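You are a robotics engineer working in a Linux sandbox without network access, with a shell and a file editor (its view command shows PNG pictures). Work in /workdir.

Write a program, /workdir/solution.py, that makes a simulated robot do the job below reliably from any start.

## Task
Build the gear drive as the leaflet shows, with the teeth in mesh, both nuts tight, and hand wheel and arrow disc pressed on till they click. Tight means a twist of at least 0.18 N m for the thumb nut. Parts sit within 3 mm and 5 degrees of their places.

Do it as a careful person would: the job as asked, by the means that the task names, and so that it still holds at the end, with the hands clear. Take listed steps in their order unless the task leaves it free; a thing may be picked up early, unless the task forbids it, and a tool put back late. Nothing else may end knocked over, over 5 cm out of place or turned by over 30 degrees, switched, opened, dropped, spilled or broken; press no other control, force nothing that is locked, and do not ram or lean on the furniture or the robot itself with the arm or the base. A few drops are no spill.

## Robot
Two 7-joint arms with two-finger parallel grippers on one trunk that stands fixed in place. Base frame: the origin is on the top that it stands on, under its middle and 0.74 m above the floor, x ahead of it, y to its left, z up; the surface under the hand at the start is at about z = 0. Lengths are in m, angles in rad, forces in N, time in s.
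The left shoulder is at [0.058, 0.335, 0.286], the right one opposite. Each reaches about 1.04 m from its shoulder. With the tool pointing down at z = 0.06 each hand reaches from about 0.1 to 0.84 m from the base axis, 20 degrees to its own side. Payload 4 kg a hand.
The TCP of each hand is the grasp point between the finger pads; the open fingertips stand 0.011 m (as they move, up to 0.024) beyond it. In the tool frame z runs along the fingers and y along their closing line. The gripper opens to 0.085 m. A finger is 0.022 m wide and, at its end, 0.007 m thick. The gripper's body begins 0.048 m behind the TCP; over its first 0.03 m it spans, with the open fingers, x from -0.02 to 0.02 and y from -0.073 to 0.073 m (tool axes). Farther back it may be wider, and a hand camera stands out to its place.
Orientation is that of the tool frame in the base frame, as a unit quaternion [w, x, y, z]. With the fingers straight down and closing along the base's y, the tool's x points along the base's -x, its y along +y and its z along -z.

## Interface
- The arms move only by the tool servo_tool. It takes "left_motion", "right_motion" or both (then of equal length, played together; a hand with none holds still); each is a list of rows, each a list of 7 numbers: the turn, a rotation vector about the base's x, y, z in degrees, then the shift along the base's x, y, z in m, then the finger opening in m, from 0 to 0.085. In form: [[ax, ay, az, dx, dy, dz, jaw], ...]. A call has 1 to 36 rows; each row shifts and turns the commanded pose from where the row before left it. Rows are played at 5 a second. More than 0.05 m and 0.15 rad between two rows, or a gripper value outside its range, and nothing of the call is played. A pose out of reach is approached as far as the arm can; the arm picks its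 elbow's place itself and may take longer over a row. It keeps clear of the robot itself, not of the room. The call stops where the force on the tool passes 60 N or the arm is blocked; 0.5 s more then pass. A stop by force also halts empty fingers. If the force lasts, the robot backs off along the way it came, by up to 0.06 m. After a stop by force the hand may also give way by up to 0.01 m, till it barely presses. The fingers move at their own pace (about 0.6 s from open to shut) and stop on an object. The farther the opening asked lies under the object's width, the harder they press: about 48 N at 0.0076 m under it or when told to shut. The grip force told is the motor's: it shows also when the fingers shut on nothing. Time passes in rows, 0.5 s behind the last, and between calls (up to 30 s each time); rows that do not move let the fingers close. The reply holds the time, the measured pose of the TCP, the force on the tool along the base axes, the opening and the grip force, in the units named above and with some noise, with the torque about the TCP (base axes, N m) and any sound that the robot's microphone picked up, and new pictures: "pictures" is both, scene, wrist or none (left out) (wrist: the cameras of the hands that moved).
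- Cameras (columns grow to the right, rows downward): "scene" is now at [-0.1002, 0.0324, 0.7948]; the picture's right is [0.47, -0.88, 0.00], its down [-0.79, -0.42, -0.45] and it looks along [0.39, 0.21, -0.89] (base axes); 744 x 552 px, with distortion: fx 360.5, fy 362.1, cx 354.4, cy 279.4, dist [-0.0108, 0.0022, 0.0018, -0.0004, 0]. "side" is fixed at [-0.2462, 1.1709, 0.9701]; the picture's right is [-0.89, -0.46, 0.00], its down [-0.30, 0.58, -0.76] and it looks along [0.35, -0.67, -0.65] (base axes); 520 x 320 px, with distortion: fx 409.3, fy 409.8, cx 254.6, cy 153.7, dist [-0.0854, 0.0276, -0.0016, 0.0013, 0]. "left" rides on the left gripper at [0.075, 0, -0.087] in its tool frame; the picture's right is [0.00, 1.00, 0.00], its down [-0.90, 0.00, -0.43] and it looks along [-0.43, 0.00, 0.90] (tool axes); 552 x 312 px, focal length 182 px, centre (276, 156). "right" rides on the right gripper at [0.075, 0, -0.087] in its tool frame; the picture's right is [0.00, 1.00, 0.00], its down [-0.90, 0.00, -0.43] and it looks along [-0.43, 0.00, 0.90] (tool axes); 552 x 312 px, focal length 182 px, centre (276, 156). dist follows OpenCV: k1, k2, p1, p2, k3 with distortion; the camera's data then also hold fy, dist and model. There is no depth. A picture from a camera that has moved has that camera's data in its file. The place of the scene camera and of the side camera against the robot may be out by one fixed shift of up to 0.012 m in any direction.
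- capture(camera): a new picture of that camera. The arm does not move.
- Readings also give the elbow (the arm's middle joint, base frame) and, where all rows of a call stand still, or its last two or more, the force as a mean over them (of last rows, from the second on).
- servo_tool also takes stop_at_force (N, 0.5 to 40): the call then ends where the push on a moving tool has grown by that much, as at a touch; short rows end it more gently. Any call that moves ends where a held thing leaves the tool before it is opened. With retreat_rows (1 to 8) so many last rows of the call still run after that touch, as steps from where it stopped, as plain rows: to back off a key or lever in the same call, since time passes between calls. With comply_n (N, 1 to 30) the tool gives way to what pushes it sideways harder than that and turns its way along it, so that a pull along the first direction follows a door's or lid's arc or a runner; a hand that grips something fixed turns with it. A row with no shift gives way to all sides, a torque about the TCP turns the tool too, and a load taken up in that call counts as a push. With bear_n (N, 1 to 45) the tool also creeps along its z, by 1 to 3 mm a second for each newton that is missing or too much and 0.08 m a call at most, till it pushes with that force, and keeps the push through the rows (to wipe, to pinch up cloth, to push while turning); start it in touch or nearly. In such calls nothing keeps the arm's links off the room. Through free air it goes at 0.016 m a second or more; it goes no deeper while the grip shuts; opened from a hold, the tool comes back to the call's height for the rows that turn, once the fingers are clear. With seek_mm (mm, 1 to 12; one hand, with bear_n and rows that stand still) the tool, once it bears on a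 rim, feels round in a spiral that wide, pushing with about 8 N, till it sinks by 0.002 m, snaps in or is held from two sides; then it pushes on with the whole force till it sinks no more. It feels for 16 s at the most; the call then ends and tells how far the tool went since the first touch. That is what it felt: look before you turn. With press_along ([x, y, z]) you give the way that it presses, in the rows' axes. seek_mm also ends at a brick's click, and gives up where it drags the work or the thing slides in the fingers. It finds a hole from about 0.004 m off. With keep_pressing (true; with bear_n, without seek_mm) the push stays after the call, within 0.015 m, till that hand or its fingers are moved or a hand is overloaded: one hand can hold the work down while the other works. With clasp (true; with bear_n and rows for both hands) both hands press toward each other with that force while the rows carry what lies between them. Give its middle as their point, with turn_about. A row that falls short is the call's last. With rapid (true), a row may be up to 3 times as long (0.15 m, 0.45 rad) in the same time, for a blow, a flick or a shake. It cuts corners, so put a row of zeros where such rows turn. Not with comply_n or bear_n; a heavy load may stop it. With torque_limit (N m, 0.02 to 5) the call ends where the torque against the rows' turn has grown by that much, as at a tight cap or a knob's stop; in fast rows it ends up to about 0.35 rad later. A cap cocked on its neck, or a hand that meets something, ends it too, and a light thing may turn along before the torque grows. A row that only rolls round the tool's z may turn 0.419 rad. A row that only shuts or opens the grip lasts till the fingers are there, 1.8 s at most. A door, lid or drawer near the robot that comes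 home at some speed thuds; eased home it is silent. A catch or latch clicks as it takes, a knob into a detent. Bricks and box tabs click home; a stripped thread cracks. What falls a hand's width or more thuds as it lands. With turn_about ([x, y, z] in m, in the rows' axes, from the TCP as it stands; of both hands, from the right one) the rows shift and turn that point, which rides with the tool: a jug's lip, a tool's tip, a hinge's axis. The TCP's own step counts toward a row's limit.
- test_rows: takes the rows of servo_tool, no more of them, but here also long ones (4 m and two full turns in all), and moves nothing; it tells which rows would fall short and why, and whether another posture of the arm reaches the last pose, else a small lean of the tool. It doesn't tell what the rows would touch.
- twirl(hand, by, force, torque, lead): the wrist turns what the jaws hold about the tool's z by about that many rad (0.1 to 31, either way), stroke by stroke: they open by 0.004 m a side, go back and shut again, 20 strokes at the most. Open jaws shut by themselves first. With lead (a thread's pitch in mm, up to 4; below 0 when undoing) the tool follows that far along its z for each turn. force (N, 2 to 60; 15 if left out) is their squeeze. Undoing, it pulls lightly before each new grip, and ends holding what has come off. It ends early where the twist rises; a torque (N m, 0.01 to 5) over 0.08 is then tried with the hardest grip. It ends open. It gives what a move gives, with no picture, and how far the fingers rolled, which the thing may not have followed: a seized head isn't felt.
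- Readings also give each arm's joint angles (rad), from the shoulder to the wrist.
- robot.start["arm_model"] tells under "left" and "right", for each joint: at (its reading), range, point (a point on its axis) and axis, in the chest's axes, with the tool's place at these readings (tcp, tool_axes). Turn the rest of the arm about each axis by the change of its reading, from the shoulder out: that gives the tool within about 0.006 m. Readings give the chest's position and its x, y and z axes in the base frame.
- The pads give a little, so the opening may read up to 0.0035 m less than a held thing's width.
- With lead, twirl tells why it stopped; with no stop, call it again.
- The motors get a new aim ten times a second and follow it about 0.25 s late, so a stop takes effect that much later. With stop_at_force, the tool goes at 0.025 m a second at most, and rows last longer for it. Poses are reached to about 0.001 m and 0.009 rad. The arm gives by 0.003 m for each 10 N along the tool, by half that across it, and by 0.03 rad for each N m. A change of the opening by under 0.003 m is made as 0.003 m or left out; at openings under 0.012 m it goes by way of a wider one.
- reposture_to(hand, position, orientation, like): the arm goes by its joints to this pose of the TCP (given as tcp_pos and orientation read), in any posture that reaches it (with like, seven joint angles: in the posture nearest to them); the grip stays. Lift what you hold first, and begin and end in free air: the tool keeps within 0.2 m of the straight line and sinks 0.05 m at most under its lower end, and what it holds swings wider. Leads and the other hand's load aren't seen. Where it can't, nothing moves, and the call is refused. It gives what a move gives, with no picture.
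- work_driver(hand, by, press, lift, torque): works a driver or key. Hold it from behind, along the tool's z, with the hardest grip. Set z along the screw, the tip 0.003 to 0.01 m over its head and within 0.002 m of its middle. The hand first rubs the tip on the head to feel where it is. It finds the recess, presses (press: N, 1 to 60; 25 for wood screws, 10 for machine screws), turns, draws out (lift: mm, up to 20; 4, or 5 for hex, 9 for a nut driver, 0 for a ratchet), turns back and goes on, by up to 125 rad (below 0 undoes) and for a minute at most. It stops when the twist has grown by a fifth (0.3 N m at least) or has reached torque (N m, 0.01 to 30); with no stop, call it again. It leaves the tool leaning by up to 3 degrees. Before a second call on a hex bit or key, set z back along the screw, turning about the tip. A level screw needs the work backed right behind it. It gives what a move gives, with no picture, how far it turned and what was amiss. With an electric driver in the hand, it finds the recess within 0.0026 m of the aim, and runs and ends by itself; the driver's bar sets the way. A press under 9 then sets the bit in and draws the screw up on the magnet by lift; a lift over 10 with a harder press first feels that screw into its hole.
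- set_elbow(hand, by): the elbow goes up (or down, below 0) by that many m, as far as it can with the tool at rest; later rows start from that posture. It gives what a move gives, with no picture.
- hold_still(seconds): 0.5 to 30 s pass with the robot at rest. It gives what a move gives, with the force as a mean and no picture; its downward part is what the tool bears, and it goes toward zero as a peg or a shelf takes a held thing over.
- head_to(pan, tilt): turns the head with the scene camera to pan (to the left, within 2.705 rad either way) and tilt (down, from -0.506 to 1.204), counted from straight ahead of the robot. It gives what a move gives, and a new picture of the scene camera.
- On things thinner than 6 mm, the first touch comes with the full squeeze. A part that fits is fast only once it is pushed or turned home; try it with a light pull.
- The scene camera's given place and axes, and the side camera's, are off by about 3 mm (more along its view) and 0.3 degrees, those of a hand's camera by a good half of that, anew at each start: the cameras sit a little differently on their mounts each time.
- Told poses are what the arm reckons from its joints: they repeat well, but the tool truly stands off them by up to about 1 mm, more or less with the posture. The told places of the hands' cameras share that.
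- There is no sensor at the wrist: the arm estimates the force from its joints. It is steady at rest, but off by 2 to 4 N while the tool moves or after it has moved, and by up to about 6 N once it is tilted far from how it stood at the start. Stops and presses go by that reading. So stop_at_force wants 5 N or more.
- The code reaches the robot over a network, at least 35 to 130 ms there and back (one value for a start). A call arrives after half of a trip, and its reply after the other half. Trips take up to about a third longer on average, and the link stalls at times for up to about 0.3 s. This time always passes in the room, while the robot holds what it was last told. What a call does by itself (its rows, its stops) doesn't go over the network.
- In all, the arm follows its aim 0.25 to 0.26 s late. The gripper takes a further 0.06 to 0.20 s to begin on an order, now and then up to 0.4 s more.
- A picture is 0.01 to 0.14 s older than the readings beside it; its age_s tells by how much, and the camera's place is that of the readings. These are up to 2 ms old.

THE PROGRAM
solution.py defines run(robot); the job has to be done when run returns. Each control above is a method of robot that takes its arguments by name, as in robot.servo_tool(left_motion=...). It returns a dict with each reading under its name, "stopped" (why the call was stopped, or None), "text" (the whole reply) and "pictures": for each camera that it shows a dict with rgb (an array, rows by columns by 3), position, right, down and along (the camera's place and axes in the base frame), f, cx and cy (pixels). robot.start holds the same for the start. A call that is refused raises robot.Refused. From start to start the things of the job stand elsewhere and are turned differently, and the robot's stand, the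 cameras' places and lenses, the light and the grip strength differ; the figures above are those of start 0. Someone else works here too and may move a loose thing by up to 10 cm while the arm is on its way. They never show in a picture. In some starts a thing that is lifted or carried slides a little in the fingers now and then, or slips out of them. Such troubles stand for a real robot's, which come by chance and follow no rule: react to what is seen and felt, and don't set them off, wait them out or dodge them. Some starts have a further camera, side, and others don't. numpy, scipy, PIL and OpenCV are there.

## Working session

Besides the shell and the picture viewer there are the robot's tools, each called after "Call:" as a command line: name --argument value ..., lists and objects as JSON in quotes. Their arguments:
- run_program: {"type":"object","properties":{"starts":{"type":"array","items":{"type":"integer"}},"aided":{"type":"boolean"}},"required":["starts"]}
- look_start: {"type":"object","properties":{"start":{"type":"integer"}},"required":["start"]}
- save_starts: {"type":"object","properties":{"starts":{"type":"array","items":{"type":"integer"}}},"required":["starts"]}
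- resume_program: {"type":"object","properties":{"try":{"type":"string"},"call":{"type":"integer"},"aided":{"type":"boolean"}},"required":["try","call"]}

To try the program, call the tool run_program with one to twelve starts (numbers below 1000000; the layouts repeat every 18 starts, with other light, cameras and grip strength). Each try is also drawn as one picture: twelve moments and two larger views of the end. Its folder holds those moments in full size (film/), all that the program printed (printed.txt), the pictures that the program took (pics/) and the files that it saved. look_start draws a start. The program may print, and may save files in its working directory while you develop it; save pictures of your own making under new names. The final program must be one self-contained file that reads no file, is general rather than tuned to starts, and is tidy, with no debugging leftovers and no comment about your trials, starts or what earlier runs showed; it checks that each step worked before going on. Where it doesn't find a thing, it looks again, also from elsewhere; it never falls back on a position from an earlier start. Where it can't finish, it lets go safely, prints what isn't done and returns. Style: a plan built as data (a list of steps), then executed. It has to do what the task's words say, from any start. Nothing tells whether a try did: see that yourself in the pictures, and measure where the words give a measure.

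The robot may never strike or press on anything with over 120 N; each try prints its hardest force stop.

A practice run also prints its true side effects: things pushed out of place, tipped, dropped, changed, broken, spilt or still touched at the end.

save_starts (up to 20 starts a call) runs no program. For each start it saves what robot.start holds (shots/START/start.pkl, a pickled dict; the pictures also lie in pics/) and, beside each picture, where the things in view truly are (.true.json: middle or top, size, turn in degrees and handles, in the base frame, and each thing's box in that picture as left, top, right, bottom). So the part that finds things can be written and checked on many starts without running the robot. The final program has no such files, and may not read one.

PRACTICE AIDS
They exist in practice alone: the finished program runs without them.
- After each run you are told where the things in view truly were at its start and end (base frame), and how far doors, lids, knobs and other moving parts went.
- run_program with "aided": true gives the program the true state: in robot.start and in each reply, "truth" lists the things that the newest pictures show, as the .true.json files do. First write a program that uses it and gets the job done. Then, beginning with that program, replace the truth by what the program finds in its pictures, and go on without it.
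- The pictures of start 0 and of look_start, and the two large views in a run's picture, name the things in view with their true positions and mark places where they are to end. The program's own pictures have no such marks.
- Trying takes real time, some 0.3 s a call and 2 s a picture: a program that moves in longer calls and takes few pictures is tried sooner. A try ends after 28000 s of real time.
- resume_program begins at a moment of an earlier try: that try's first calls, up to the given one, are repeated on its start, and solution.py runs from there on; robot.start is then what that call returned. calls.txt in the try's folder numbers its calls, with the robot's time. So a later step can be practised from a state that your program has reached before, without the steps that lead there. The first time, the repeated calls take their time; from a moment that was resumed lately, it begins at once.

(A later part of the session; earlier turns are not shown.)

```bash
cd /workdir && cat dev/src/30_vision.py
```

```text
# ---------------------------------------------------------------- seeing

# Hues as log(red / green) and log(blue / green), both counted from those of the wooden top.
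# Some colours have a second, paler hue that they take on in bright light.
HUES = {"wood": [(0.03, -0.04)], "grey": [(-0.2, 0.27)], "tray": [(-0.49, 0.29)], "cloth": [(-0.95, 0.32)],
        "blue": [(-0.71, 0.84)], "green": [(-0.95, -0.3), (-0.6, -0.05)], "red": [(0.85, 0.16), (0.5, 0.15)],
        "yellow": [(0, -1.1), (-0.15, -0.35)], "orange": [(0.45, -0.6), (0.17, -0.3)]}
PASSES_FOR = {"orange": ["wood", "yellow"], "white": ["light"], "black": ["dark"]}    # under glare


def wood_tone(tones, usual):
    """The tone of the top: the warmest that fills a good part of the picture, and not far colder than usual."""
    redder, bluer, _ = (tones - usual).T
    warmth = np.where((redder > -0.16) & (redder - bluer > -0.3) & (tones[:, 2] > 4), tones[:, 0] - tones[:, 1], -9)
    levels = np.arange(1.4, -0.5, -0.02)
    shares = np.array([np.mean(np.abs(warmth - level) < 0.04) for level in levels])
    level = levels[np.argmax(shares >= min(0.07, shares.max()))]
    return np.median(tones[np.abs(warmth - level) <= max(0.1, np.abs(warmth - level).min())], 0)


def classify(rgb, usual):
    """The tone of the top, the log brightness of each pixel, and for each colour the pixels that show it."""
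    light = np.log(rgb + 10)
    tone = np.dstack([light[..., 0] - light[..., 1], light[..., 2] - light[..., 1], light.mean(2)])
    wood = wood_tone(tone[::3, ::3].reshape(-1, 3), usual)
    tone -= wood
    nearest = np.argmin([np.min([length(tone[..., :2] - hue) for hue in hues], 0) for hues in HUES.values()], 0)
    colours = {name: nearest == index for index, name in enumerate(HUES)}
    ground = np.float32(colours["wood"] | colours["tray"])
    lit = cv2.blur(ground * (tone[..., 2] + 0.3 * colours["tray"]), (41, 41))
    shade = tone[..., 2] - lit / (cv2.blur(ground, (41, 41)) + 0.02)
    neutral = cv2.dilate(cv2.erode(np.uint8(colours["grey"]), np.ones((3, 3))), np.ones((7, 7))) > 0
    colours.update(white=(neutral & (shade > 0.15)) | (colours["grey"] & (shade > 0.05)),
                   black=neutral & (shade < -0.35 - 0.25 * colours["tray"]),
                   grey=colours["grey"] & (shade < 0.3),
                   light=(colours["grey"] | colours["wood"]) & (shade > -0.05),
                   dark=(colours["grey"] | colours["wood"]) & (shade < -0.4))
    return wood, tone[..., 2], colours


class Patch:
    """A square grid of cells, level, round a point."""

    def __init__(self, centre, reach, cell):
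        self.centre, self.cell, self.half = np.array(centre[:2], float), cell, int(round(reach / cell))
        steps = np.arange(-self.half, self.half + 1) * cell
        self.xy = np.stack(np.meshgrid(steps, steps), -1) + self.centre

    def cells(self, points):
        return (points[..., :2] - self.centre) / self.cell + self.half

    def read(self, layer, points):
        cells = np.round(self.cells(points)).astype(int).clip(0, 2 * self.half)
        return layer[cells[..., 1], cells[..., 0]]

    def grow(self, mask, by):
        """The mask widened by a length, or narrowed if that is below 0."""
        if by < 0:
            return ~self.grow(~mask, -by)
        return self.distance(mask) <= by + 1e-6

    def distance(self, mask):
        return cv2.distanceTransform(np.uint8(~mask), cv2.DIST_L2, 5) * self.cell


def paint(size, shape, place, project):
    """The mask that a part covers under a projection."""
    fine = np.zeros((5 * size[0], 5 * size[1]), np.uint8)
    for faces in shape.faces(place):
        for face in np.int32(np.round(5 * project(faces).clip(-2000, 4000))):
            cv2.fillPoly(fine, [face], 1)
    return fine[::5, ::5] > 0


def camera_frame(picture):
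    camera = np.eye(4)
    camera[:3] = np.transpose([picture[key] for key in ("right", "down", "along", "position")])
    return camera


class View:
    """A picture with its camera, and the colour that each pixel shows."""

    def __init__(self, picture, correction=np.eye(4), usual_wood=(-1, 1, 0)):
        self.camera = camera_frame(picture) @ correction
        self.eye = self.camera[:3, 3]
        self.focal = np.array([picture["f"], picture.get("fy", picture["f"])])
        self.centre = np.array([picture["cx"], picture["cy"]]) - 0.5
        self.dist = picture.get("dist", np.zeros(5))
        self.rgb = cv2.GaussianBlur(np.float32(picture["rgb"]), (0, 0), 0.6)
        self.hidden = np.zeros(self.rgb.shape[:2], bool)
        self.wood, self.light, self.colours = classify(self.rgb, usual_wood)

    def shows(self, *names):
        return np.any([self.colours[name] for name in names], 0) & ~self.hidden

    def may_show(self, name):
        return self.shows(name, *PASSES_FOR.get(name, []))

    def field(self):
        """The middle of what the picture shows of the table, and how far round it to search."""
        return ((0.3, 0.0), 0.7) if self.eye[2] > 0.6 else (self.eye[:2], self.eye[2])

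    def project(self, points):
        local = (points - self.eye) @ self.camera[:3, :3]
        x, y = np.moveaxis(local[..., :2] / np.maximum(local[..., 2:], 0.01), -1, 0).clip(-4, 4)
        k1, k2, p1, p2, k3 = self.dist
        r2 = x * x + y * y
        radial = 1 + r2 * (k1 + r2 * (k2 + r2 * k3))
        bent = [x * radial + 2 * p1 * x * y + p2 * (r2 + 2 * x * x),
                y * radial + 2 * p2 * x * y + p1 * (r2 + 2 * y * y)]
        return np.stack(bent, -1) * self.focal + self.centre

    def read(self, layer, points):
        """A layer of the picture at a table of points; 0 outside the picture."""
        return cv2.remap(np.float32(layer), np.float32(self.project(points)), None, cv2.INTER_LINEAR)

    def flatten(self, layer, patch, z):
        """A layer of the picture laid on the level plane at height z."""
        return self.read(layer, np.dstack([patch.xy, np.full(patch.xy.shape[:2], z)]))

    def shadow(self, shape, place, patch, z):
        """What a part covers of the level plane at height z."""
        def onto_plane(points):
            rays = points - self.eye
            return patch.cells(self.eye + rays * (z - self.eye[2]) / rays[..., 2:])
        return paint(patch.xy.shape, shape, place, onto_plane)

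    def covered(self, things):
        """The pixels that the gripper or any of the (shape, place) pairs hide, with a margin."""
        mask = self.hidden.copy()
        mask[[0, -1]] = mask[:, [0, -1]] = True
        for shape, place in things:
            mask |= paint(mask.shape, shape, place, self.project)
        return cv2.dilate(np.uint8(mask), np.ones((5, 5), np.uint8)) > 0

    def colour_share(self, shape, place):
        """How much of a part's silhouette shows a colour that may be its own."""
        body = paint(self.hidden.shape, shape, place, self.project) & ~self.hidden
        return self.may_show(shape.colour)[body].sum() / (body.sum() + 1)

    def nearest_edges(self, pixels, normals, reach):
        """How far along each normal the picture has an edge, in pixels, and how plain it is (0 to 1)."""
        steps = np.arange(-reach - 0.75, reach + 0.8, 0.25)
        lines = np.float32(pixels[:, None] + steps[:, None] * normals[:, None])
        profile = cv2.remap(self.rgb, lines, None, cv2.INTER_CUBIC, borderMode=cv2.BORDER_REPLICATE)
        slope = length(profile[:, 4:] - profile[:, :-4])
        before, here, after, steps = slope[:, :-2], slope[:, 1:-1], slope[:, 2:], steps[3:-3]
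        peaks = np.where((here >= before) & (here > after), here, 0)
        best = np.arange(len(pixels)), np.argmax(peaks * np.exp(-(steps / reach) ** 2), 1)
        bend = np.maximum(2 * here[best] - before[best] - after[best], 1e-6)
        offsets = steps[best[1]] + 0.125 * np.clip((after[best] - before[best]) / bend, -1, 1)
        return offsets, np.clip((peaks[best] - 3) / 20, 0, 1)


def align(shape, views, places, freedom, others=(), reaches=(4, 3, 2, 1.5)):
    """Finds the values at which the shape's edges lie on those of the pictures.

    `places(values)` gives its frame in each view, `freedom` the likely size of each value and
    `others` the things that may hide it. Returns the values and the share of the edges seen.
    """
    freedom = np.array(freedom, float)
    values, each = 0 * freedom, np.eye(len(freedom))
    open_pixels = [np.float32(~view.covered(others)) for view in views]
    for reach in reaches:
        found = []
        tried = zip(*(places((values + change) * freedom) for change in [0, *(0.001 * each)]))
        for view, is_open, (place, *nudged) in zip(views, open_pixels, tried):
            points, ways = shape.edges(carry(np.linalg.inv(place), view.eye), view.focal[0])
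            seen = view.read(is_open, carry(place, points)[None])[0] > 0.9
            if seen.sum() < 6:
                continue
            pixels = view.project(carry(place, points[seen]))
            along = view.project(carry(place, points[seen] + 1e-4 * ways[seen])) - pixels
            normals = unit(along)[:, ::-1] * [1, -1]
            rates = ((view.project(carry(np.array(nudged), points[seen])) - pixels) * normals).sum(2)
            found.append(np.column_stack([*(rates / 0.001), *view.nearest_edges(pixels, normals, reach)]))
        if not found:
            return 0 * freedom, 0.0
        found = np.vstack(found)
        rates, offsets, plain, step = found[:, :-2], found[:, -2], found[:, -1], 0 * values
        for tolerance in np.geomspace(reach / 2, 0.4, 5):
            weighted = rates.T * plain / (1 + ((offsets - rates @ step) / tolerance) ** 2)
            step = np.linalg.solve(weighted @ rates + each, weighted @ offsets - values)
        values += step
    return values * freedom, float(np.mean(plain * np.exp(-((offsets - rates @ step) / 0.7) ** 2)))


def fit(shape, views, start, freedom, others=(), reaches=(4, 3, 2, 1.5)):
    """The shape's frame near `start`, and the share of its edges that the views show there."""
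    def moved(values):
        return frame(*start[:3, 3]) @ nudge(values) @ frame(*-start[:3, 3]) @ start

    best, share = align(shape, views, lambda values: [moved(values)] * len(views), freedom, others, reaches)
    return moved(best), share


LEVEL = (5 * MM, 5 * MM, 0, 0, 0, 0.2)
ABOUT_LEVEL = (5 * MM, 5 * MM, 0.8 * MM, 0, 0, 0.2)
UPRIGHT = (5 * MM, 5 * MM, 5 * MM, 0, 0, 0.2)
ANYHOW = (5 * MM, 5 * MM, 5 * MM, 0.2, 0.2, 0.2)
LYING = (5 * MM, 5 * MM, 3 * MM, 0.03, 0.03, 0.2)
IN_HAND = (0.6 * MM, 0.6 * MM, 0.4 * MM, 0, 0, 0.1)
ON_AXIS = (0.4 * MM, 0.4 * MM, 2 * MM, 0, 0, 0.07)


def fit_any_spin(shape, views, start, freedom):
    """The best fit of a part whose turn about its own axis is not known."""
    step = 20 * DEG if shape.symmetry > np.pi else 4.5 * DEG
    starts = start @ frame(yaw=[0] if shape is BAR else np.arange(0, max(shape.symmetry, step), step))
    starts = starts[shape.lowest(starts) > shape.lowest(start) - MM]
    return max((fit(shape, views, each, freedom) for each in starts), key=lambda result: result[1])


def attitude(shape, views, start, level):
    """The frame of a part that may have fallen over: upright, unless another way fits clearly better."""
    found = [(0, start)]
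    for rest in shape.rests:
        for likeness, place in spot(views[0], shape, carry(start, [0, 0, shape.height / 2]), 0.015, level, rest)[:1]:
            pivot, upness = frame(*carry(place, [0, 0, shape.waist])), abs(rest[2, 2])
            turns = frame(yaw=[0] if upness > 0.99 else YAWS if upness > 0.5 else [0, np.pi])
            place, _ = max((fit_any_spin(shape, views, way, UPRIGHT) for way in pivot @ turns @ within(pivot, place)),
                           key=lambda result: result[1])
            place, share = fit(shape, views, place, LYING)
            log("   attitude", f"{lean_of(place) / DEG:.0f} likeness {likeness:.2f} share {share:.2f} low {shape.lowest(place) / MM:.1f}")  #DEV
            sunk = np.clip(level - MM - shape.lowest(place), 0, 3 * MM)
            found.append((share + 0.3 * likeness - 0.03 * has_fallen(place) - 0.04 * sunk / MM, place))
    return max(found, key=lambda result: result[0])[1]


def resting_place(shape, views, start, level):
    """A loose part's frame: flat on the surface at `level`, unless the views show otherwise."""
    if has_fallen(start):
        return fit(shape, views, start, LYING)[0]
    middle = frame(z=shape.prisms[0].high / 2)
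    centre, eye = (start @ middle)[:3, 3], views[0].eye
    centre = eye + (centre - eye) * (level + middle[2, 3] - eye[2]) / (centre[2] - eye[2])
    flat, flat_share = fit(shape, views, frame(*centre[:2], level, yaw_of(start)), ABOUT_LEVEL)
    tipped = [flat @ middle @ frame(yaw=yaw, pitch=20 * DEG) @ frame(yaw=-yaw) @ np.linalg.inv(middle)
              for yaw in YAWS[::4]]
    place, share = max((fit(shape, views, each, ANYHOW) for each in [start, flat, *tipped]), key=lambda r: r[1])
    log("   resting", f"level {level} flat {flat_share:.2f} free {share:.2f} lean {lean_of(place) / DEG:.1f}", (place - flat)[:3, 3] / MM)  #DEV
    differs = (lean_of(place) > 6 * DEG or abs(place[2, 3] - level) > 3 * MM) and place[2, 3] > -1.5 * MM
    return place if len(views) > 1 and differs and share > flat_share + 0.08 else flat


def label_contrast(view, bed):
    """How much redder the line by the word TURN shows than that by SLOW."""
    lines = [[(side * x, -27.2, 10) for x in range(40, 81, 2)] for side in (-1, 1)]
    colours = np.log(view.read(view.rgb, carry(bed, np.array(lines) * MM)) + 10)
    turn, slow = (colours[..., 0] - colours[..., 2]).mean(1)
    return turn - slow


def find_leaflet(view):
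    """The frame at the middle of the leaflet's foot, with x pointing behind it."""
    ground = view.shows("wood", "tray")
    printed = view.shows("white") & (cv2.blur(np.abs(cv2.Laplacian(view.light, -1)), (21, 21)) > 0.02)
    face = [(z * np.tan(LEAN), y, z) for z in (0.08, 0.14, 0.2) for y in np.linspace(-0.16, 0.16, 5)]

    def border(out):
        sides = [(z * np.tan(LEAN), side * (LEAFLET[1] + out), z) for side in (-1, 1) for z in np.linspace(0.01, 0.08, 5)]
        return sides + [(-out, y, 0) for y in np.linspace(-0.18, 0.18, 10)]

    def share(layer, points):
        found = view.read(cv2.blur(np.float32(layer), (5, 5)), carry(places, points).reshape(41 * 41, -1, 3))
        return found.reshape(len(places), -1).mean(1)

    best = np.array([0.45, 0, 0])
    for gap, spans in ((0.025, [0.3, 0.7, 1.2]), (0.008, [0.03, 0.04, 0.1])):
        x, y, yaw = choices = combinations(*np.linspace(best - spans, best + spans, 41).T)
        places = frame(x, y, 0, yaw)
        index = np.argmax(share(ground, border(gap)) - share(ground, border(-gap)) + share(printed, face))
        best = choices[:, index]
    log("   leaflet", best[:2] / MM, best[2] / DEG)  #DEV
    return places[index]


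def grain(picture):
    """The squared slope of a picture as complex numbers, so that rise and fall count alike."""
    smooth = np.atleast_3d(cv2.GaussianBlur(np.float32(picture), (0, 0), 0.7))
    return np.sum((np.gradient(smooth, axis=1) + 1j * np.gradient(smooth, axis=0)) ** 2, 2)


def spot(view, shape, centre, reach, z=TRAY / 2, rest=frame()):
    """Where a part seems to rest, within reach of a point: a list of (likeness, frame).

    The likeness is how much more the part's colour shows inside its outline than round it,
    or else how well the picture's edges follow that outline.
    """
    long = shape in (BAR, BED)
    plane, cell = z + shape.prisms[0].high, (3 if long else 1 + view.eye[2]) * MM
    near = Patch(centre, shape.radius + shape.height + 0.01, cell)
    patch = Patch(centre, reach + near.half * cell, cell)
    own, seen, ground, grey = (view.flatten(view.shows(*colours), patch, plane)
                               for colours in ([shape.colour], view.colours, ["wood", "tray"], ["grey"]))
    akin, edges = view.flatten(view.may_show(shape.colour), patch, plane), grain(view.flatten(view.rgb, patch, plane))
    edges *= seen / (np.abs(edges) + 16)

    def share(layer, mask, whole=None):
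        return cv2.filter2D(layer, -1, np.float32(mask) / (whole or mask.sum()), borderType=cv2.BORDER_CONSTANT)

    def likeness(yaw):
        body = view.shadow(shape, frame(*centre[:2], z, yaw) @ rest, near, plane)
        edge, ring = near.grow(body, 5 * MM) & ~body, near.grow(body, 11 * MM) & ~near.grow(body, 5 * MM)
        inside = share(own, body) / np.maximum(share(seen, body), 0.7)
        contrast = inside - share(own, ring) - 0.6 * np.maximum(share(own, edge) - 0.2, 0)
        if not long:
            outline = grain(body)
            match = sum(share(part(edges), part(outline), np.abs(outline).sum()) for part in (np.real, np.imag))
            contrast = np.maximum(contrast, match * np.minimum(0.8, share(akin, body)))
        return contrast * np.minimum(1, share(1.3 * ground + 0.6 * grey, ring))

    yaws = np.arange(0, np.pi, 2 * DEG) if long else YAWS if abs(rest[2, 2]) < 0.99 else [0.0]
    scores = np.array([likeness(yaw) for yaw in yaws])
    best, found = scores.max(0), []
    while best.max() > 0.3:
        peak = np.unravel_index(best.argmax(), best.shape)
        if np.abs(patch.xy[peak] - patch.centre).max() <= reach + 3 * MM:
            yaw = yaws[scores[:, peak[0], peak[1]].argmax()]
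            found.append((float(best[peak]), frame(*patch.xy[peak], z, yaw) @ rest))
        best[length(patch.xy - patch.xy[peak]) < 1.5 * shape.radius] = 0
    return found


def scan(view, shape, centre, reach, rests=(frame(),)):
    """Like spot, best first, but tile by tile, since a tall part's outline changes across a picture."""
    count = 1 if shape in (BAR, BED) else int(np.ceil(reach / (0.15 * view.eye[2])))
    steps = (2 * np.arange(count) + 1 - count) * reach / count
    levels = {BED: [0], BAR: [0, RIM]}.get(shape, [TRAY / 2])
    found = [hit for *shift, z, rest in itertools.product(steps, steps, levels, rests)
             for hit in spot(view, shape, np.add(centre[:2], shift), reach / count, z, rest)]
    return sorted(found, key=lambda hit: -hit[0])


def surroundings(view, shape, place):
    """What the fingers could meet round a part, as points: plain things, and specks that may be pegs.

    Also tells the height of the surface under it.
    """
    patch = Patch(place[:2, 3], 0.085, MM)
    wood, tray, seen = (view.flatten(view.shows(*colours), patch, RIM) > 0.5
                        for colours in (["wood"], ["tray"], view.colours))
    wood |= view.flatten(view.shows("wood"), patch, 3 * MM) > 0.5
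    seen = patch.grow(seen, -3 * MM)
    own = patch.grow(view.shadow(shape, place, patch, RIM), 2 * MM)
    things = patch.grow(patch.grow(seen & ~wood & ~tray & ~own, -1.5 * MM), 1.5 * MM)
    inside = np.zeros(tray.shape, np.uint8)
    core = cv2.findNonZero(np.uint8(patch.grow(tray, -3 * MM)))
    if core is not None:
        cv2.fillConvexPoly(inside, cv2.convexHull(core), 1)
    inside = patch.grow(inside > 0, 3 * MM) & ~patch.grow(patch.grow(wood, -2 * MM), 2 * MM)
    rim = inside & patch.grow(seen & ~inside, 5 * MM) & patch.grow(tray, 4 * MM)
    light = view.flatten(view.light, patch, TRAY)
    specks = np.abs(light - cv2.medianBlur(cv2.medianBlur(light, 5), 5)) > 0.07
    specks &= patch.grow(tray, -8 * MM) & ~own
    points = np.dstack([patch.xy, np.where(things, 0.03, RIM)])
    sparse = np.indices(tray.shape).sum(0) % 4 == 0
    beside = patch.grow(own, 5 * MM) & ~own
    level = place[2, 3] if shape is BAR else TRAY * (tray[beside].sum() > wood[beside].sum())
    return points[(things | rim) & sparse], points[specks], level
```

```bash
cd /workdir && cat dev/src/35_arm.py
```

```text
# ---------------------------------------------------------------- the hand

DOWN = np.diag([-1.0, 1.0, -1.0, 1.0])
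OPEN = 0.085
TRAVEL = 0.135          # height of the TCP on its way from place to place
TALLEST = 0.07          # of what else lies on the table
AMPLE = 0.035           # distance to keep from the leaflet
YAWS = np.arange(0, TURN, 18 * DEG)
TILTS = (-65 * DEG, 45 * DEG)     # between these the hand and its camera stay off the table

# Balls (x, y, z, radius) round the hand and the wrist, in the tool's frame.
HAND = np.array([(0.08, 0, -0.104, 0.02), (-0.036, 0, -0.105, 0.022), (0, 0, -0.09, 0.04),
                 (0, 0, -0.15, 0.047), (0, 0, -0.21, 0.047), (0, 0, -0.31, 0.055),
                 (0.055, 0.03, -0.15, 0.018), (0.055, -0.03, -0.15, 0.018),
                 (0, 0.045, -0.04, 0.028), (0, -0.045, -0.04, 0.028),
                 (0, 0.022, 0.008, 0.016), (0, -0.022, 0.008, 0.016)])
# Rods (end, end, radius) round the trunk and the arms' columns.
STAND = [((0, 0, 0), (0, 0, 0.05), 0.05), ((-0.08, 0, 0.1), (0.052, 0, 0.1), 0.033),
         ((0, 0, 0.11), (-0.12, 0, 0.78), 0.025),
         ((0.06, 0.33, 0), (0.06, 0.33, 0.29), 0.05), ((0.06, -0.33, 0), (0.06, -0.33, 0.29), 0.05)]


def tool_frame(poses):
    x, y, z, yaw, tilt = np.moveaxis(np.asarray(poses, float), -1, 0)
    return frame(x, y, z, yaw, -tilt) @ DOWN


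def pose_of(tool):
    yaw, tilt = np.arctan2(-tool[..., 0, 1], tool[..., 1, 1]), np.arctan2(-tool[..., 2, 0], -tool[..., 2, 2])
    return np.concatenate([tool[..., :3, 3], np.stack([yaw, tilt], -1)], -1)


def poses_that_put(points, targets, yaws, tilts):
    """The tool poses that bring points of the tool's frame to the targets."""
    poses = np.stack(np.broadcast_arrays(0.0, 0.0, 0.0, yaws, tilts), -1)
    poses[:, :3] = targets - (tool_frame(poses)[:, :3, :3] @ np.asarray(points)[..., None])[..., 0]
    return poses


def fingertip(width):
    """How far the fingertips stand beyond the TCP at an opening."""
    return np.sqrt(0.0571 ** 2 - (width / 2 - 0.0049) ** 2) - 0.0327


def gripper_blocks(width):
    """The corners of the pads, the links and the palm, in the tool's frame."""
    tip, y = fingertip(width) / MM, width / 2 / MM
    pad = [(11, y + 1, tip), (11, y + 8, tip), (11, y + 1, tip - 38), (11, y + 16, tip - 30)]
    link = [(13.5, y + 6, tip - 38), (8, y + 29, tip - 36), (19.5, y + 3, tip - 46), (19.5, 8, -80), (8, 75, -75)]
    palm = [(14, 0, -48), (14, 40, -48), (40, 0, -80), (40, 40, -80)]
    return [np.vstack([np.multiply(block, (front, side, 1)) for front in (-1, 1)]) * MM
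            for block in (pad, link, palm) for side in (-1, 1)]


def crowding(poses, points, shut, opened):
    """How much the gripper, at any opening between the two, is hemmed in by the points.

    It is 0 with room to spare, 1 at a touch and up to 9 where they are well in its way.
    """
    room = np.ones(len(poses))
    for index, tool in enumerate(tool_frame(poses) if len(points) else []):
        x, y, z = carry(np.linalg.inv(tool), points).T
        back = (fingertip(shut) - z) / MM
        deep = np.where((x > 0) & (back > 100), 100, np.interp(back, [30, 45, 80, 100], [11, 20, 20, 55]))
        wide = opened / 2 + np.interp(back, [0, 12, 30, 36, 50], [7.5, 9, 16, 30, 73 - opened / 2 / MM]) * MM
        inner = np.where(back < 60, shut / 2 - np.abs(y), -1)
        room[index] = np.max([np.abs(x) - deep * MM, np.abs(y) - wide, inner, -2.5 * back * MM], 0).min()
    return np.clip(1 - room / (4 * MM), 0, 3) ** 2


def ways_to_right(part, place):
    """Tool poses that hold a fallen part so that swinging the hand over stands it up, and their cost."""
    axis, tip = place[:3, 2], fingertip(part.width)
    yaw, tilt, slide, deep = combinations(np.arctan2(axis[1], axis[0]) + YAWS, np.linspace(*TILTS, 12),
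                                          [0, -3.5, 3.5, -7, 7], [1, 4, 8])
    poses = poses_that_put(np.c_[slide * MM, 0 * slide, tip - deep * MM], carry(place, [0, 0, part.waist]), yaw, tilt)
    tools = tool_frame(poses)
    x, y, z = (axis @ tools[:, :3, :3]).T
    left_over = np.abs(np.arctan2(-x, -z) - np.arctan2(-x, -z).clip(*TILTS))
    cost = (left_over / (10 * DEG) + np.abs(y) / (4 * DEG) + tilt ** 2 + np.arccos(-z.clip(-1, 1)) ** 2
            + (slide / 9) ** 2 - deep / 8)
    corners = carry(tools, [(-0.011, 0, tip), (0.011, 0, tip)])[..., 2].min(1)
    sound = (np.abs(y) < 10 * DEG) & (corners > part.lowest(place) + MM) & (left_over < lean_of(place) - 60 * DEG)
    return poses[sound], cost[sound]


def ways_to_take(part, place):
    """Tool poses that have the part between the pads, and their cost."""
    if has_fallen(place):
        return ways_to_right(part, place)
    yaws, slides = ([0, np.pi], np.arange(-45, 46, 15)) if part is BAR else (YAWS, [0, -3, 3, -6, 6])
    yaw, tilt, slide, rise = combinations(yaw_of(place) + yaws, np.arange(-60, 46, 15) * DEG, slides, [0, 0.3, 0.6, 1])
    axis = place[:3, 2]
    ahead, aside = axis[0] * np.cos(yaw) + axis[1] * np.sin(yaw), axis[1] * np.cos(yaw) - axis[0] * np.sin(yaw)
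    edge = np.clip(tilt / (30 * DEG), -1, 1) * 7 + slide
    corner = (11 - edge * np.sign(tilt)) * np.sin(np.abs(tilt)) * MM
    height = np.interp(rise, [0, 1], part.tips) + corner
    poses = poses_that_put(np.c_[edge * MM, 0 * edge, 0 * edge + fingertip(part.width)],
                           place[:3, 3] + np.outer(height, axis), yaw, tilt + np.arctan2(-ahead, axis[2]))
    cost = np.abs(tilt) / (30 * DEG) + (slide / max(slides)) ** 2 + 1.2 * rise ** 2 + np.abs(aside) / (8 * DEG)
    sound = (tilt == 0) | ((np.abs(edge) <= 7) & (height < part.prisms[0].high - 3 * MM) & (part is not BAR))
    return poses[sound], cost[sound]


# ---------------------------------------------------------------- the arms

class Arm:
    """One arm: what it can reach, how it moves and what its camera sees."""

    UPPER, FORE, WRIST = 0.4208, 0.3143, 0.3095

    def __init__(self, robot, name, side, sounds):
        self.robot, self.name, self.side, self.sounds = robot, name, side, sounds
        self.shoulder = np.array([0.06, 0.33 * side, 0.286])
        self.reading = robot.start
        self.aim, self.jaw = self.tool, OPEN
        first = View(robot.start["pictures"][name])
        self.mount = within(self.tool, first.camera)
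        self.wood = first.wood          # the tone of the top as this camera shows it
        self.correction = np.eye(4)     # from the camera's told place to its true one
        self.bed = None                 # the bed's frame as this arm has measured it
        self.load, self.grip = None, None     # the part in the fingers, and its frame in the tool's

    @property
    def tool(self):
        tool = frame(*self.reading[self.name + "_tcp_pos"])
        tool[:3, :3] = Rotation.from_quat(np.roll(self.reading[self.name + "_orientation"], -1)).as_matrix()
        return tool

    @property
    def width(self):
        return self.reading[self.name + "_width"]

    @property
    def joints(self):
        return self.reading[self.name + "_joint angles"]

    @property
    def twist(self):
        return self.reading[self.name + "_wrist_torque"][2]

    @property
    def foot(self):
        """The height of the load's foot, or of its lowest point if it is not upright."""
        place = self.tool @ self.grip
        return self.load.lowest(place) if lean_of(place) > 6 * DEG else place[2, 3]

    @property
    def tips(self):
        """The height of the fingertips' lowest corner."""
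        return carry(self.tool, [(x, 0, fingertip(self.width)) for x in (-0.011, 0.011)])[:, 2].min()

    def poses_to_stand(self, points, spins):
        """The tool poses that have the load at the points, as upright as can be, turned by the spins."""
        tilt = np.arctan2(-self.grip[0, 2], -self.grip[2, 2]).clip(*TILTS)
        turned = yaw_of(tool_frame([0, 0, 0, 0, tilt]) @ self.grip)
        return poses_that_put(self.grip[:3, 3], points, np.asarray(spins) - turned, tilt)

    def balls(self):
        """Balls round the hand and what it holds, in the tool's frame."""
        if self.load is not BAR:
            return HAND
        along = carry(self.grip, np.outer(np.linspace(-0.11, 0.11, 11), [1, 0, 0]))
        return np.vstack([HAND, np.c_[along, np.full(len(along), 0.014)]])

    def postures(self, poses, spare=1.0):
        """Which of the poses lie within the joints' ranges; the centres and radii of balls round the arm."""
        tools = tool_frame(poses)
        wrist = tools[:, :3, 3] - self.WRIST * tools[:, :3, 2] - self.shoulder
        span, azimuth = length(wrist), np.arctan2(wrist[:, 1], wrist[:, 0])
        upper, fore = self.UPPER, self.FORE
        lift = (np.arccos(wrist[:, 2] / span)
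                - np.arccos(np.clip((upper ** 2 - fore ** 2 + span ** 2) / (2 * upper * span), -1, 1)))
        bend = np.arccos(np.clip((span ** 2 - upper ** 2 - fore ** 2) / (2 * upper * fore), -1, 1))
        forearm = frame(yaw=azimuth, pitch=lift + bend)
        hand = within(forearm, tools)
        swing, flex = np.arctan2(hand[:, 1, 2], hand[:, 0, 2]), np.arccos(hand[:, 2, 2].clip(-1, 1))
        roll = np.arctan2(-hand[:, 2, 1], hand[:, 2, 0])
        able = ((span > 0.255 + 0.01 * spare) & (span < 0.725 - 0.008 * spare) & (flex > 0.08)
                & (flex < 2.0 - 0.1 * spare) & (np.abs(swing) < 2.0) & (np.abs(roll) < 3.0 - 0.2 * spare))
        balls = self.balls()
        arm = (wrist + self.shoulder)[:, None] - forearm[:, None, :3, 2] * np.c_[[0.1, 0.2, 0.3]]
        return able, np.concatenate([carry(tools, balls[:, :3]), arm], 1), np.r_[balls[:, 3], [0.055] * 3]

    def reaches(self, poses, spare=1.0):
        """Which of the poses the arm can take up, clear of the robot itself."""
        able, centres, radii = self.postures(poses, spare)
        other_arm = (self.shoulder * [1, -1, 1], self.shoulder * [1, -1, 2.5], 0.075)
        for start, end, radius in [*STAND, other_arm]:
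            rod = np.subtract(end, start)
            nearest = start + np.clip((centres - start) @ rod / (rod @ rod), 0, 1)[..., None] * rod
            able &= (length(centres - nearest) - radii).min(1) > radius + (5 + 5 * spare) * MM
        return able

    def rows(self, frames):
        path = np.array([self.aim, *frames])
        turns = Rotation.from_matrix(path[1:, :3, :3] @ np.swapaxes(path[:-1, :3, :3], 1, 2))
        shifts = np.diff(path[:, :3, 3].round(4), axis=0)     # the robot counts in tenths of a millimetre
        rows = np.c_[turns.as_rotvec() / DEG, shifts, np.full(len(frames), self.jaw)]
        return {self.name + "_motion": rows.tolist()}

    def can_follow(self, frames):
        """Asks the robot whether it could lead the tool through the frames."""
        few = np.unique(np.linspace(0, len(frames) - 1, 36).round().astype(int))
        text = self.robot.test_rows(**self.rows(frames[few]))["text"]
        if "every row is in reach" not in text: log("   test_rows:", pose_of(frames[-1]), text[:300])  #DEV
        return "every row is in reach" in text

    def play(self, frames, **options):
        """Leads the tool through the frames, one a row. Returns why it stopped early, if it did."""
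        for first in range(0, len(frames), 36):
            chunk = frames[first:first + 36]
            self.reading = self.robot.servo_tool(**self.rows(chunk), **options)
            self.sounds.add(str(self.reading.get("heard")))
            self.aim = chunk[-1]
            trace(self, chunk, options)  #DEV
            if self.reading["stopped"] or "bear_n" in options:
                self.aim = self.tool
                return self.reading["stopped"]
        return None

    def line(self, goal, stride=0.04):
        count = max(1, int(np.ceil((apart(self.aim, goal) / [stride, 0.14]).max())))
        return between(self.aim, goal, np.arange(1, count + 1) / count)

    def glide(self, frames, **options):
        """Moves through free air and comes to rest."""
        stopped = self.play([*frames, frames[-1]], **options)
        if stopped:
            raise Setback(f"the {self.name} arm was stopped on its way ({stopped})")
        off = (apart(self.aim, self.tool) / [1.5 * MM, 1 * DEG]).max()
        self.aim = between(self.aim, self.tool, [1 if off > 1 else 0.4])[0]
        if off > 8:
            raise OutOfReach(f"the {self.name} arm fell short of its aim")

    def lower(self, by, force):
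        """Goes down gently. Tells whether it met something before the end."""
        return bool(self.play(self.line(frame(z=-by) @ self.aim, 3 * MM), stop_at_force=force))

    def rise(self):
        """Goes straight up to the height for travel, or as far as the arm can."""
        if self.aim[2, 3] < TRAVEL - 5 * MM:
            with suppress(OutOfReach):
                self.glide(self.line(frame(z=TRAVEL - self.aim[2, 3]) @ self.aim, 0.025))

    def set_jaw(self, opening):
        self.jaw = float(np.clip(opening, 0, OPEN))
        self.play([self.aim])

    def let_go(self):
        part, self.load = self.load, None
        self.set_jaw(part.width + 10 * MM)

    def raise_elbow(self):
        self.reading = self.robot.set_elbow(hand=self.name, by=0.2)
        self.aim = self.tool

    def unwind(self, pose):
        """Goes to a parking pose by the joints, to end with none of them wound up."""
        turn = np.roll(Rotation.from_matrix(tool_frame(pose)[:3, :3]).as_quat(), 1)
        like = [self.side * float(wrap(np.pi - pose[3])), 0.25, 0, 1.6, 0, 1.3, 0]
        self.reading = self.robot.reposture_to(hand=self.name, position=pose[:3].tolist(),
                                               orientation=turn.tolist(), like=like)
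        self.aim = self.tool

    def swing(self, start, end):
        """The poses on the way between two places, each (azimuth, radius, z, yaw, tilt).

        Azimuth and radius are those of the wrist, from the shoulder.
        """
        def poses(count):
            azimuth, radius, z, yaw, tilt = np.linspace(start, end, count + 1).T
            xy = (complex(*self.shoulder[:2]) + radius * np.exp(1j * azimuth)
                  + self.WRIST * np.sin(tilt) * np.exp(1j * yaw))
            return np.c_[xy.real, xy.imag, z, yaw, tilt]

        steps = np.diff(poses(10), axis=0)
        return poses(int(10 * max(length(steps[:, :3]).max() / 0.04, length(steps[0, 3:]) / 0.13) + 0.95))[1:]

    def routes(self, goal):
        """Ways to a pose, as lists of poses: the plain swing first, then ever wider detours."""
        poses = np.array([pose_of(self.aim), goal])
        x, y, _ = (carry(tool_frame(poses), [[0, 0, -self.WRIST]])[:, 0] - self.shoulder).T
        azimuth = np.arctan2(y, x)
        start, last = np.c_[azimuth, np.hypot(x, y), poses[:, 2], azimuth + (poses[:, 3] - azimuth) % TURN, poses[:, 4]]
        dice = np.random.default_rng(0)
        for width in np.linspace(0, 1, 1000) ** 0.25:
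            end = last - [0, 0, 0, np.copysign(TURN, last[3] - start[3]) * (dice.random() < width - 0.6), 0]
            up, over = (np.r_[place[:2], max(place[2], TRAVEL), place[3:]] for place in (start, end))
            bends = up + np.sort(dice.random((2, 1)), 0) * (over - up)
            bends[:, 1:4] += width * dice.uniform([-0.25, 0, -0.6], [0.2, 0.25, 0.6], (2, 3))
            bends[:, 4] *= 1 - width * dice.random(2)
            up[:2] += width * dice.uniform(-1, 1, 2) * [0.1, 0.04]
            corners = [start, up, *bends, over, end] if width else [start, up, over, end]
            yield np.vstack([*(self.swing(a, b) for a, b in itertools.pairwise(corners)), goal])

    def travel(self, goal, is_clear, onward=()):
        """Goes to a pose, if there is a way there and on through the onward frames. Sinks to it gently."""
        sound = (route for route in self.routes(goal)
                 if self.reaches(route[min(2, len(route) - 1):], 0).all() and is_clear(self, route))
        for route in itertools.islice(sound, 0, 30, 5):
            if self.can_follow(np.array([*tool_frame(route), *onward])):
                aloft = np.flatnonzero(route[:, 2] > TRAVEL - 0.02).max(initial=0) + 1
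                self.glide([*self.line(tool_frame(route[0])), *tool_frame(route[1:aloft])])
                if aloft < len(route):
                    self.glide(self.line(tool_frame(goal), 5 * MM), stop_at_force=12)
                return True
        log("   no route", self.name, pose_of(self.aim), goal)  #DEV
        return False

    def look(self):
        """A picture from this hand, with the gripper masked, and the tool's frame as it was taken."""
        picture = self.robot.capture(camera=self.name)["pictures"][self.name]
        view = View(picture, self.correction, self.wood)
        view.tool = camera_frame(picture) @ np.linalg.inv(self.mount)
        mask = np.zeros(view.hidden.shape, np.uint8)
        for block in gripper_blocks(self.width):
            cv2.fillConvexPoly(mask, cv2.convexHull(np.int32(view.project(carry(view.tool, block)).round())), 1)
        view.hidden = mask > 0
        keep(self, picture, view)  #DEV
        return view
```

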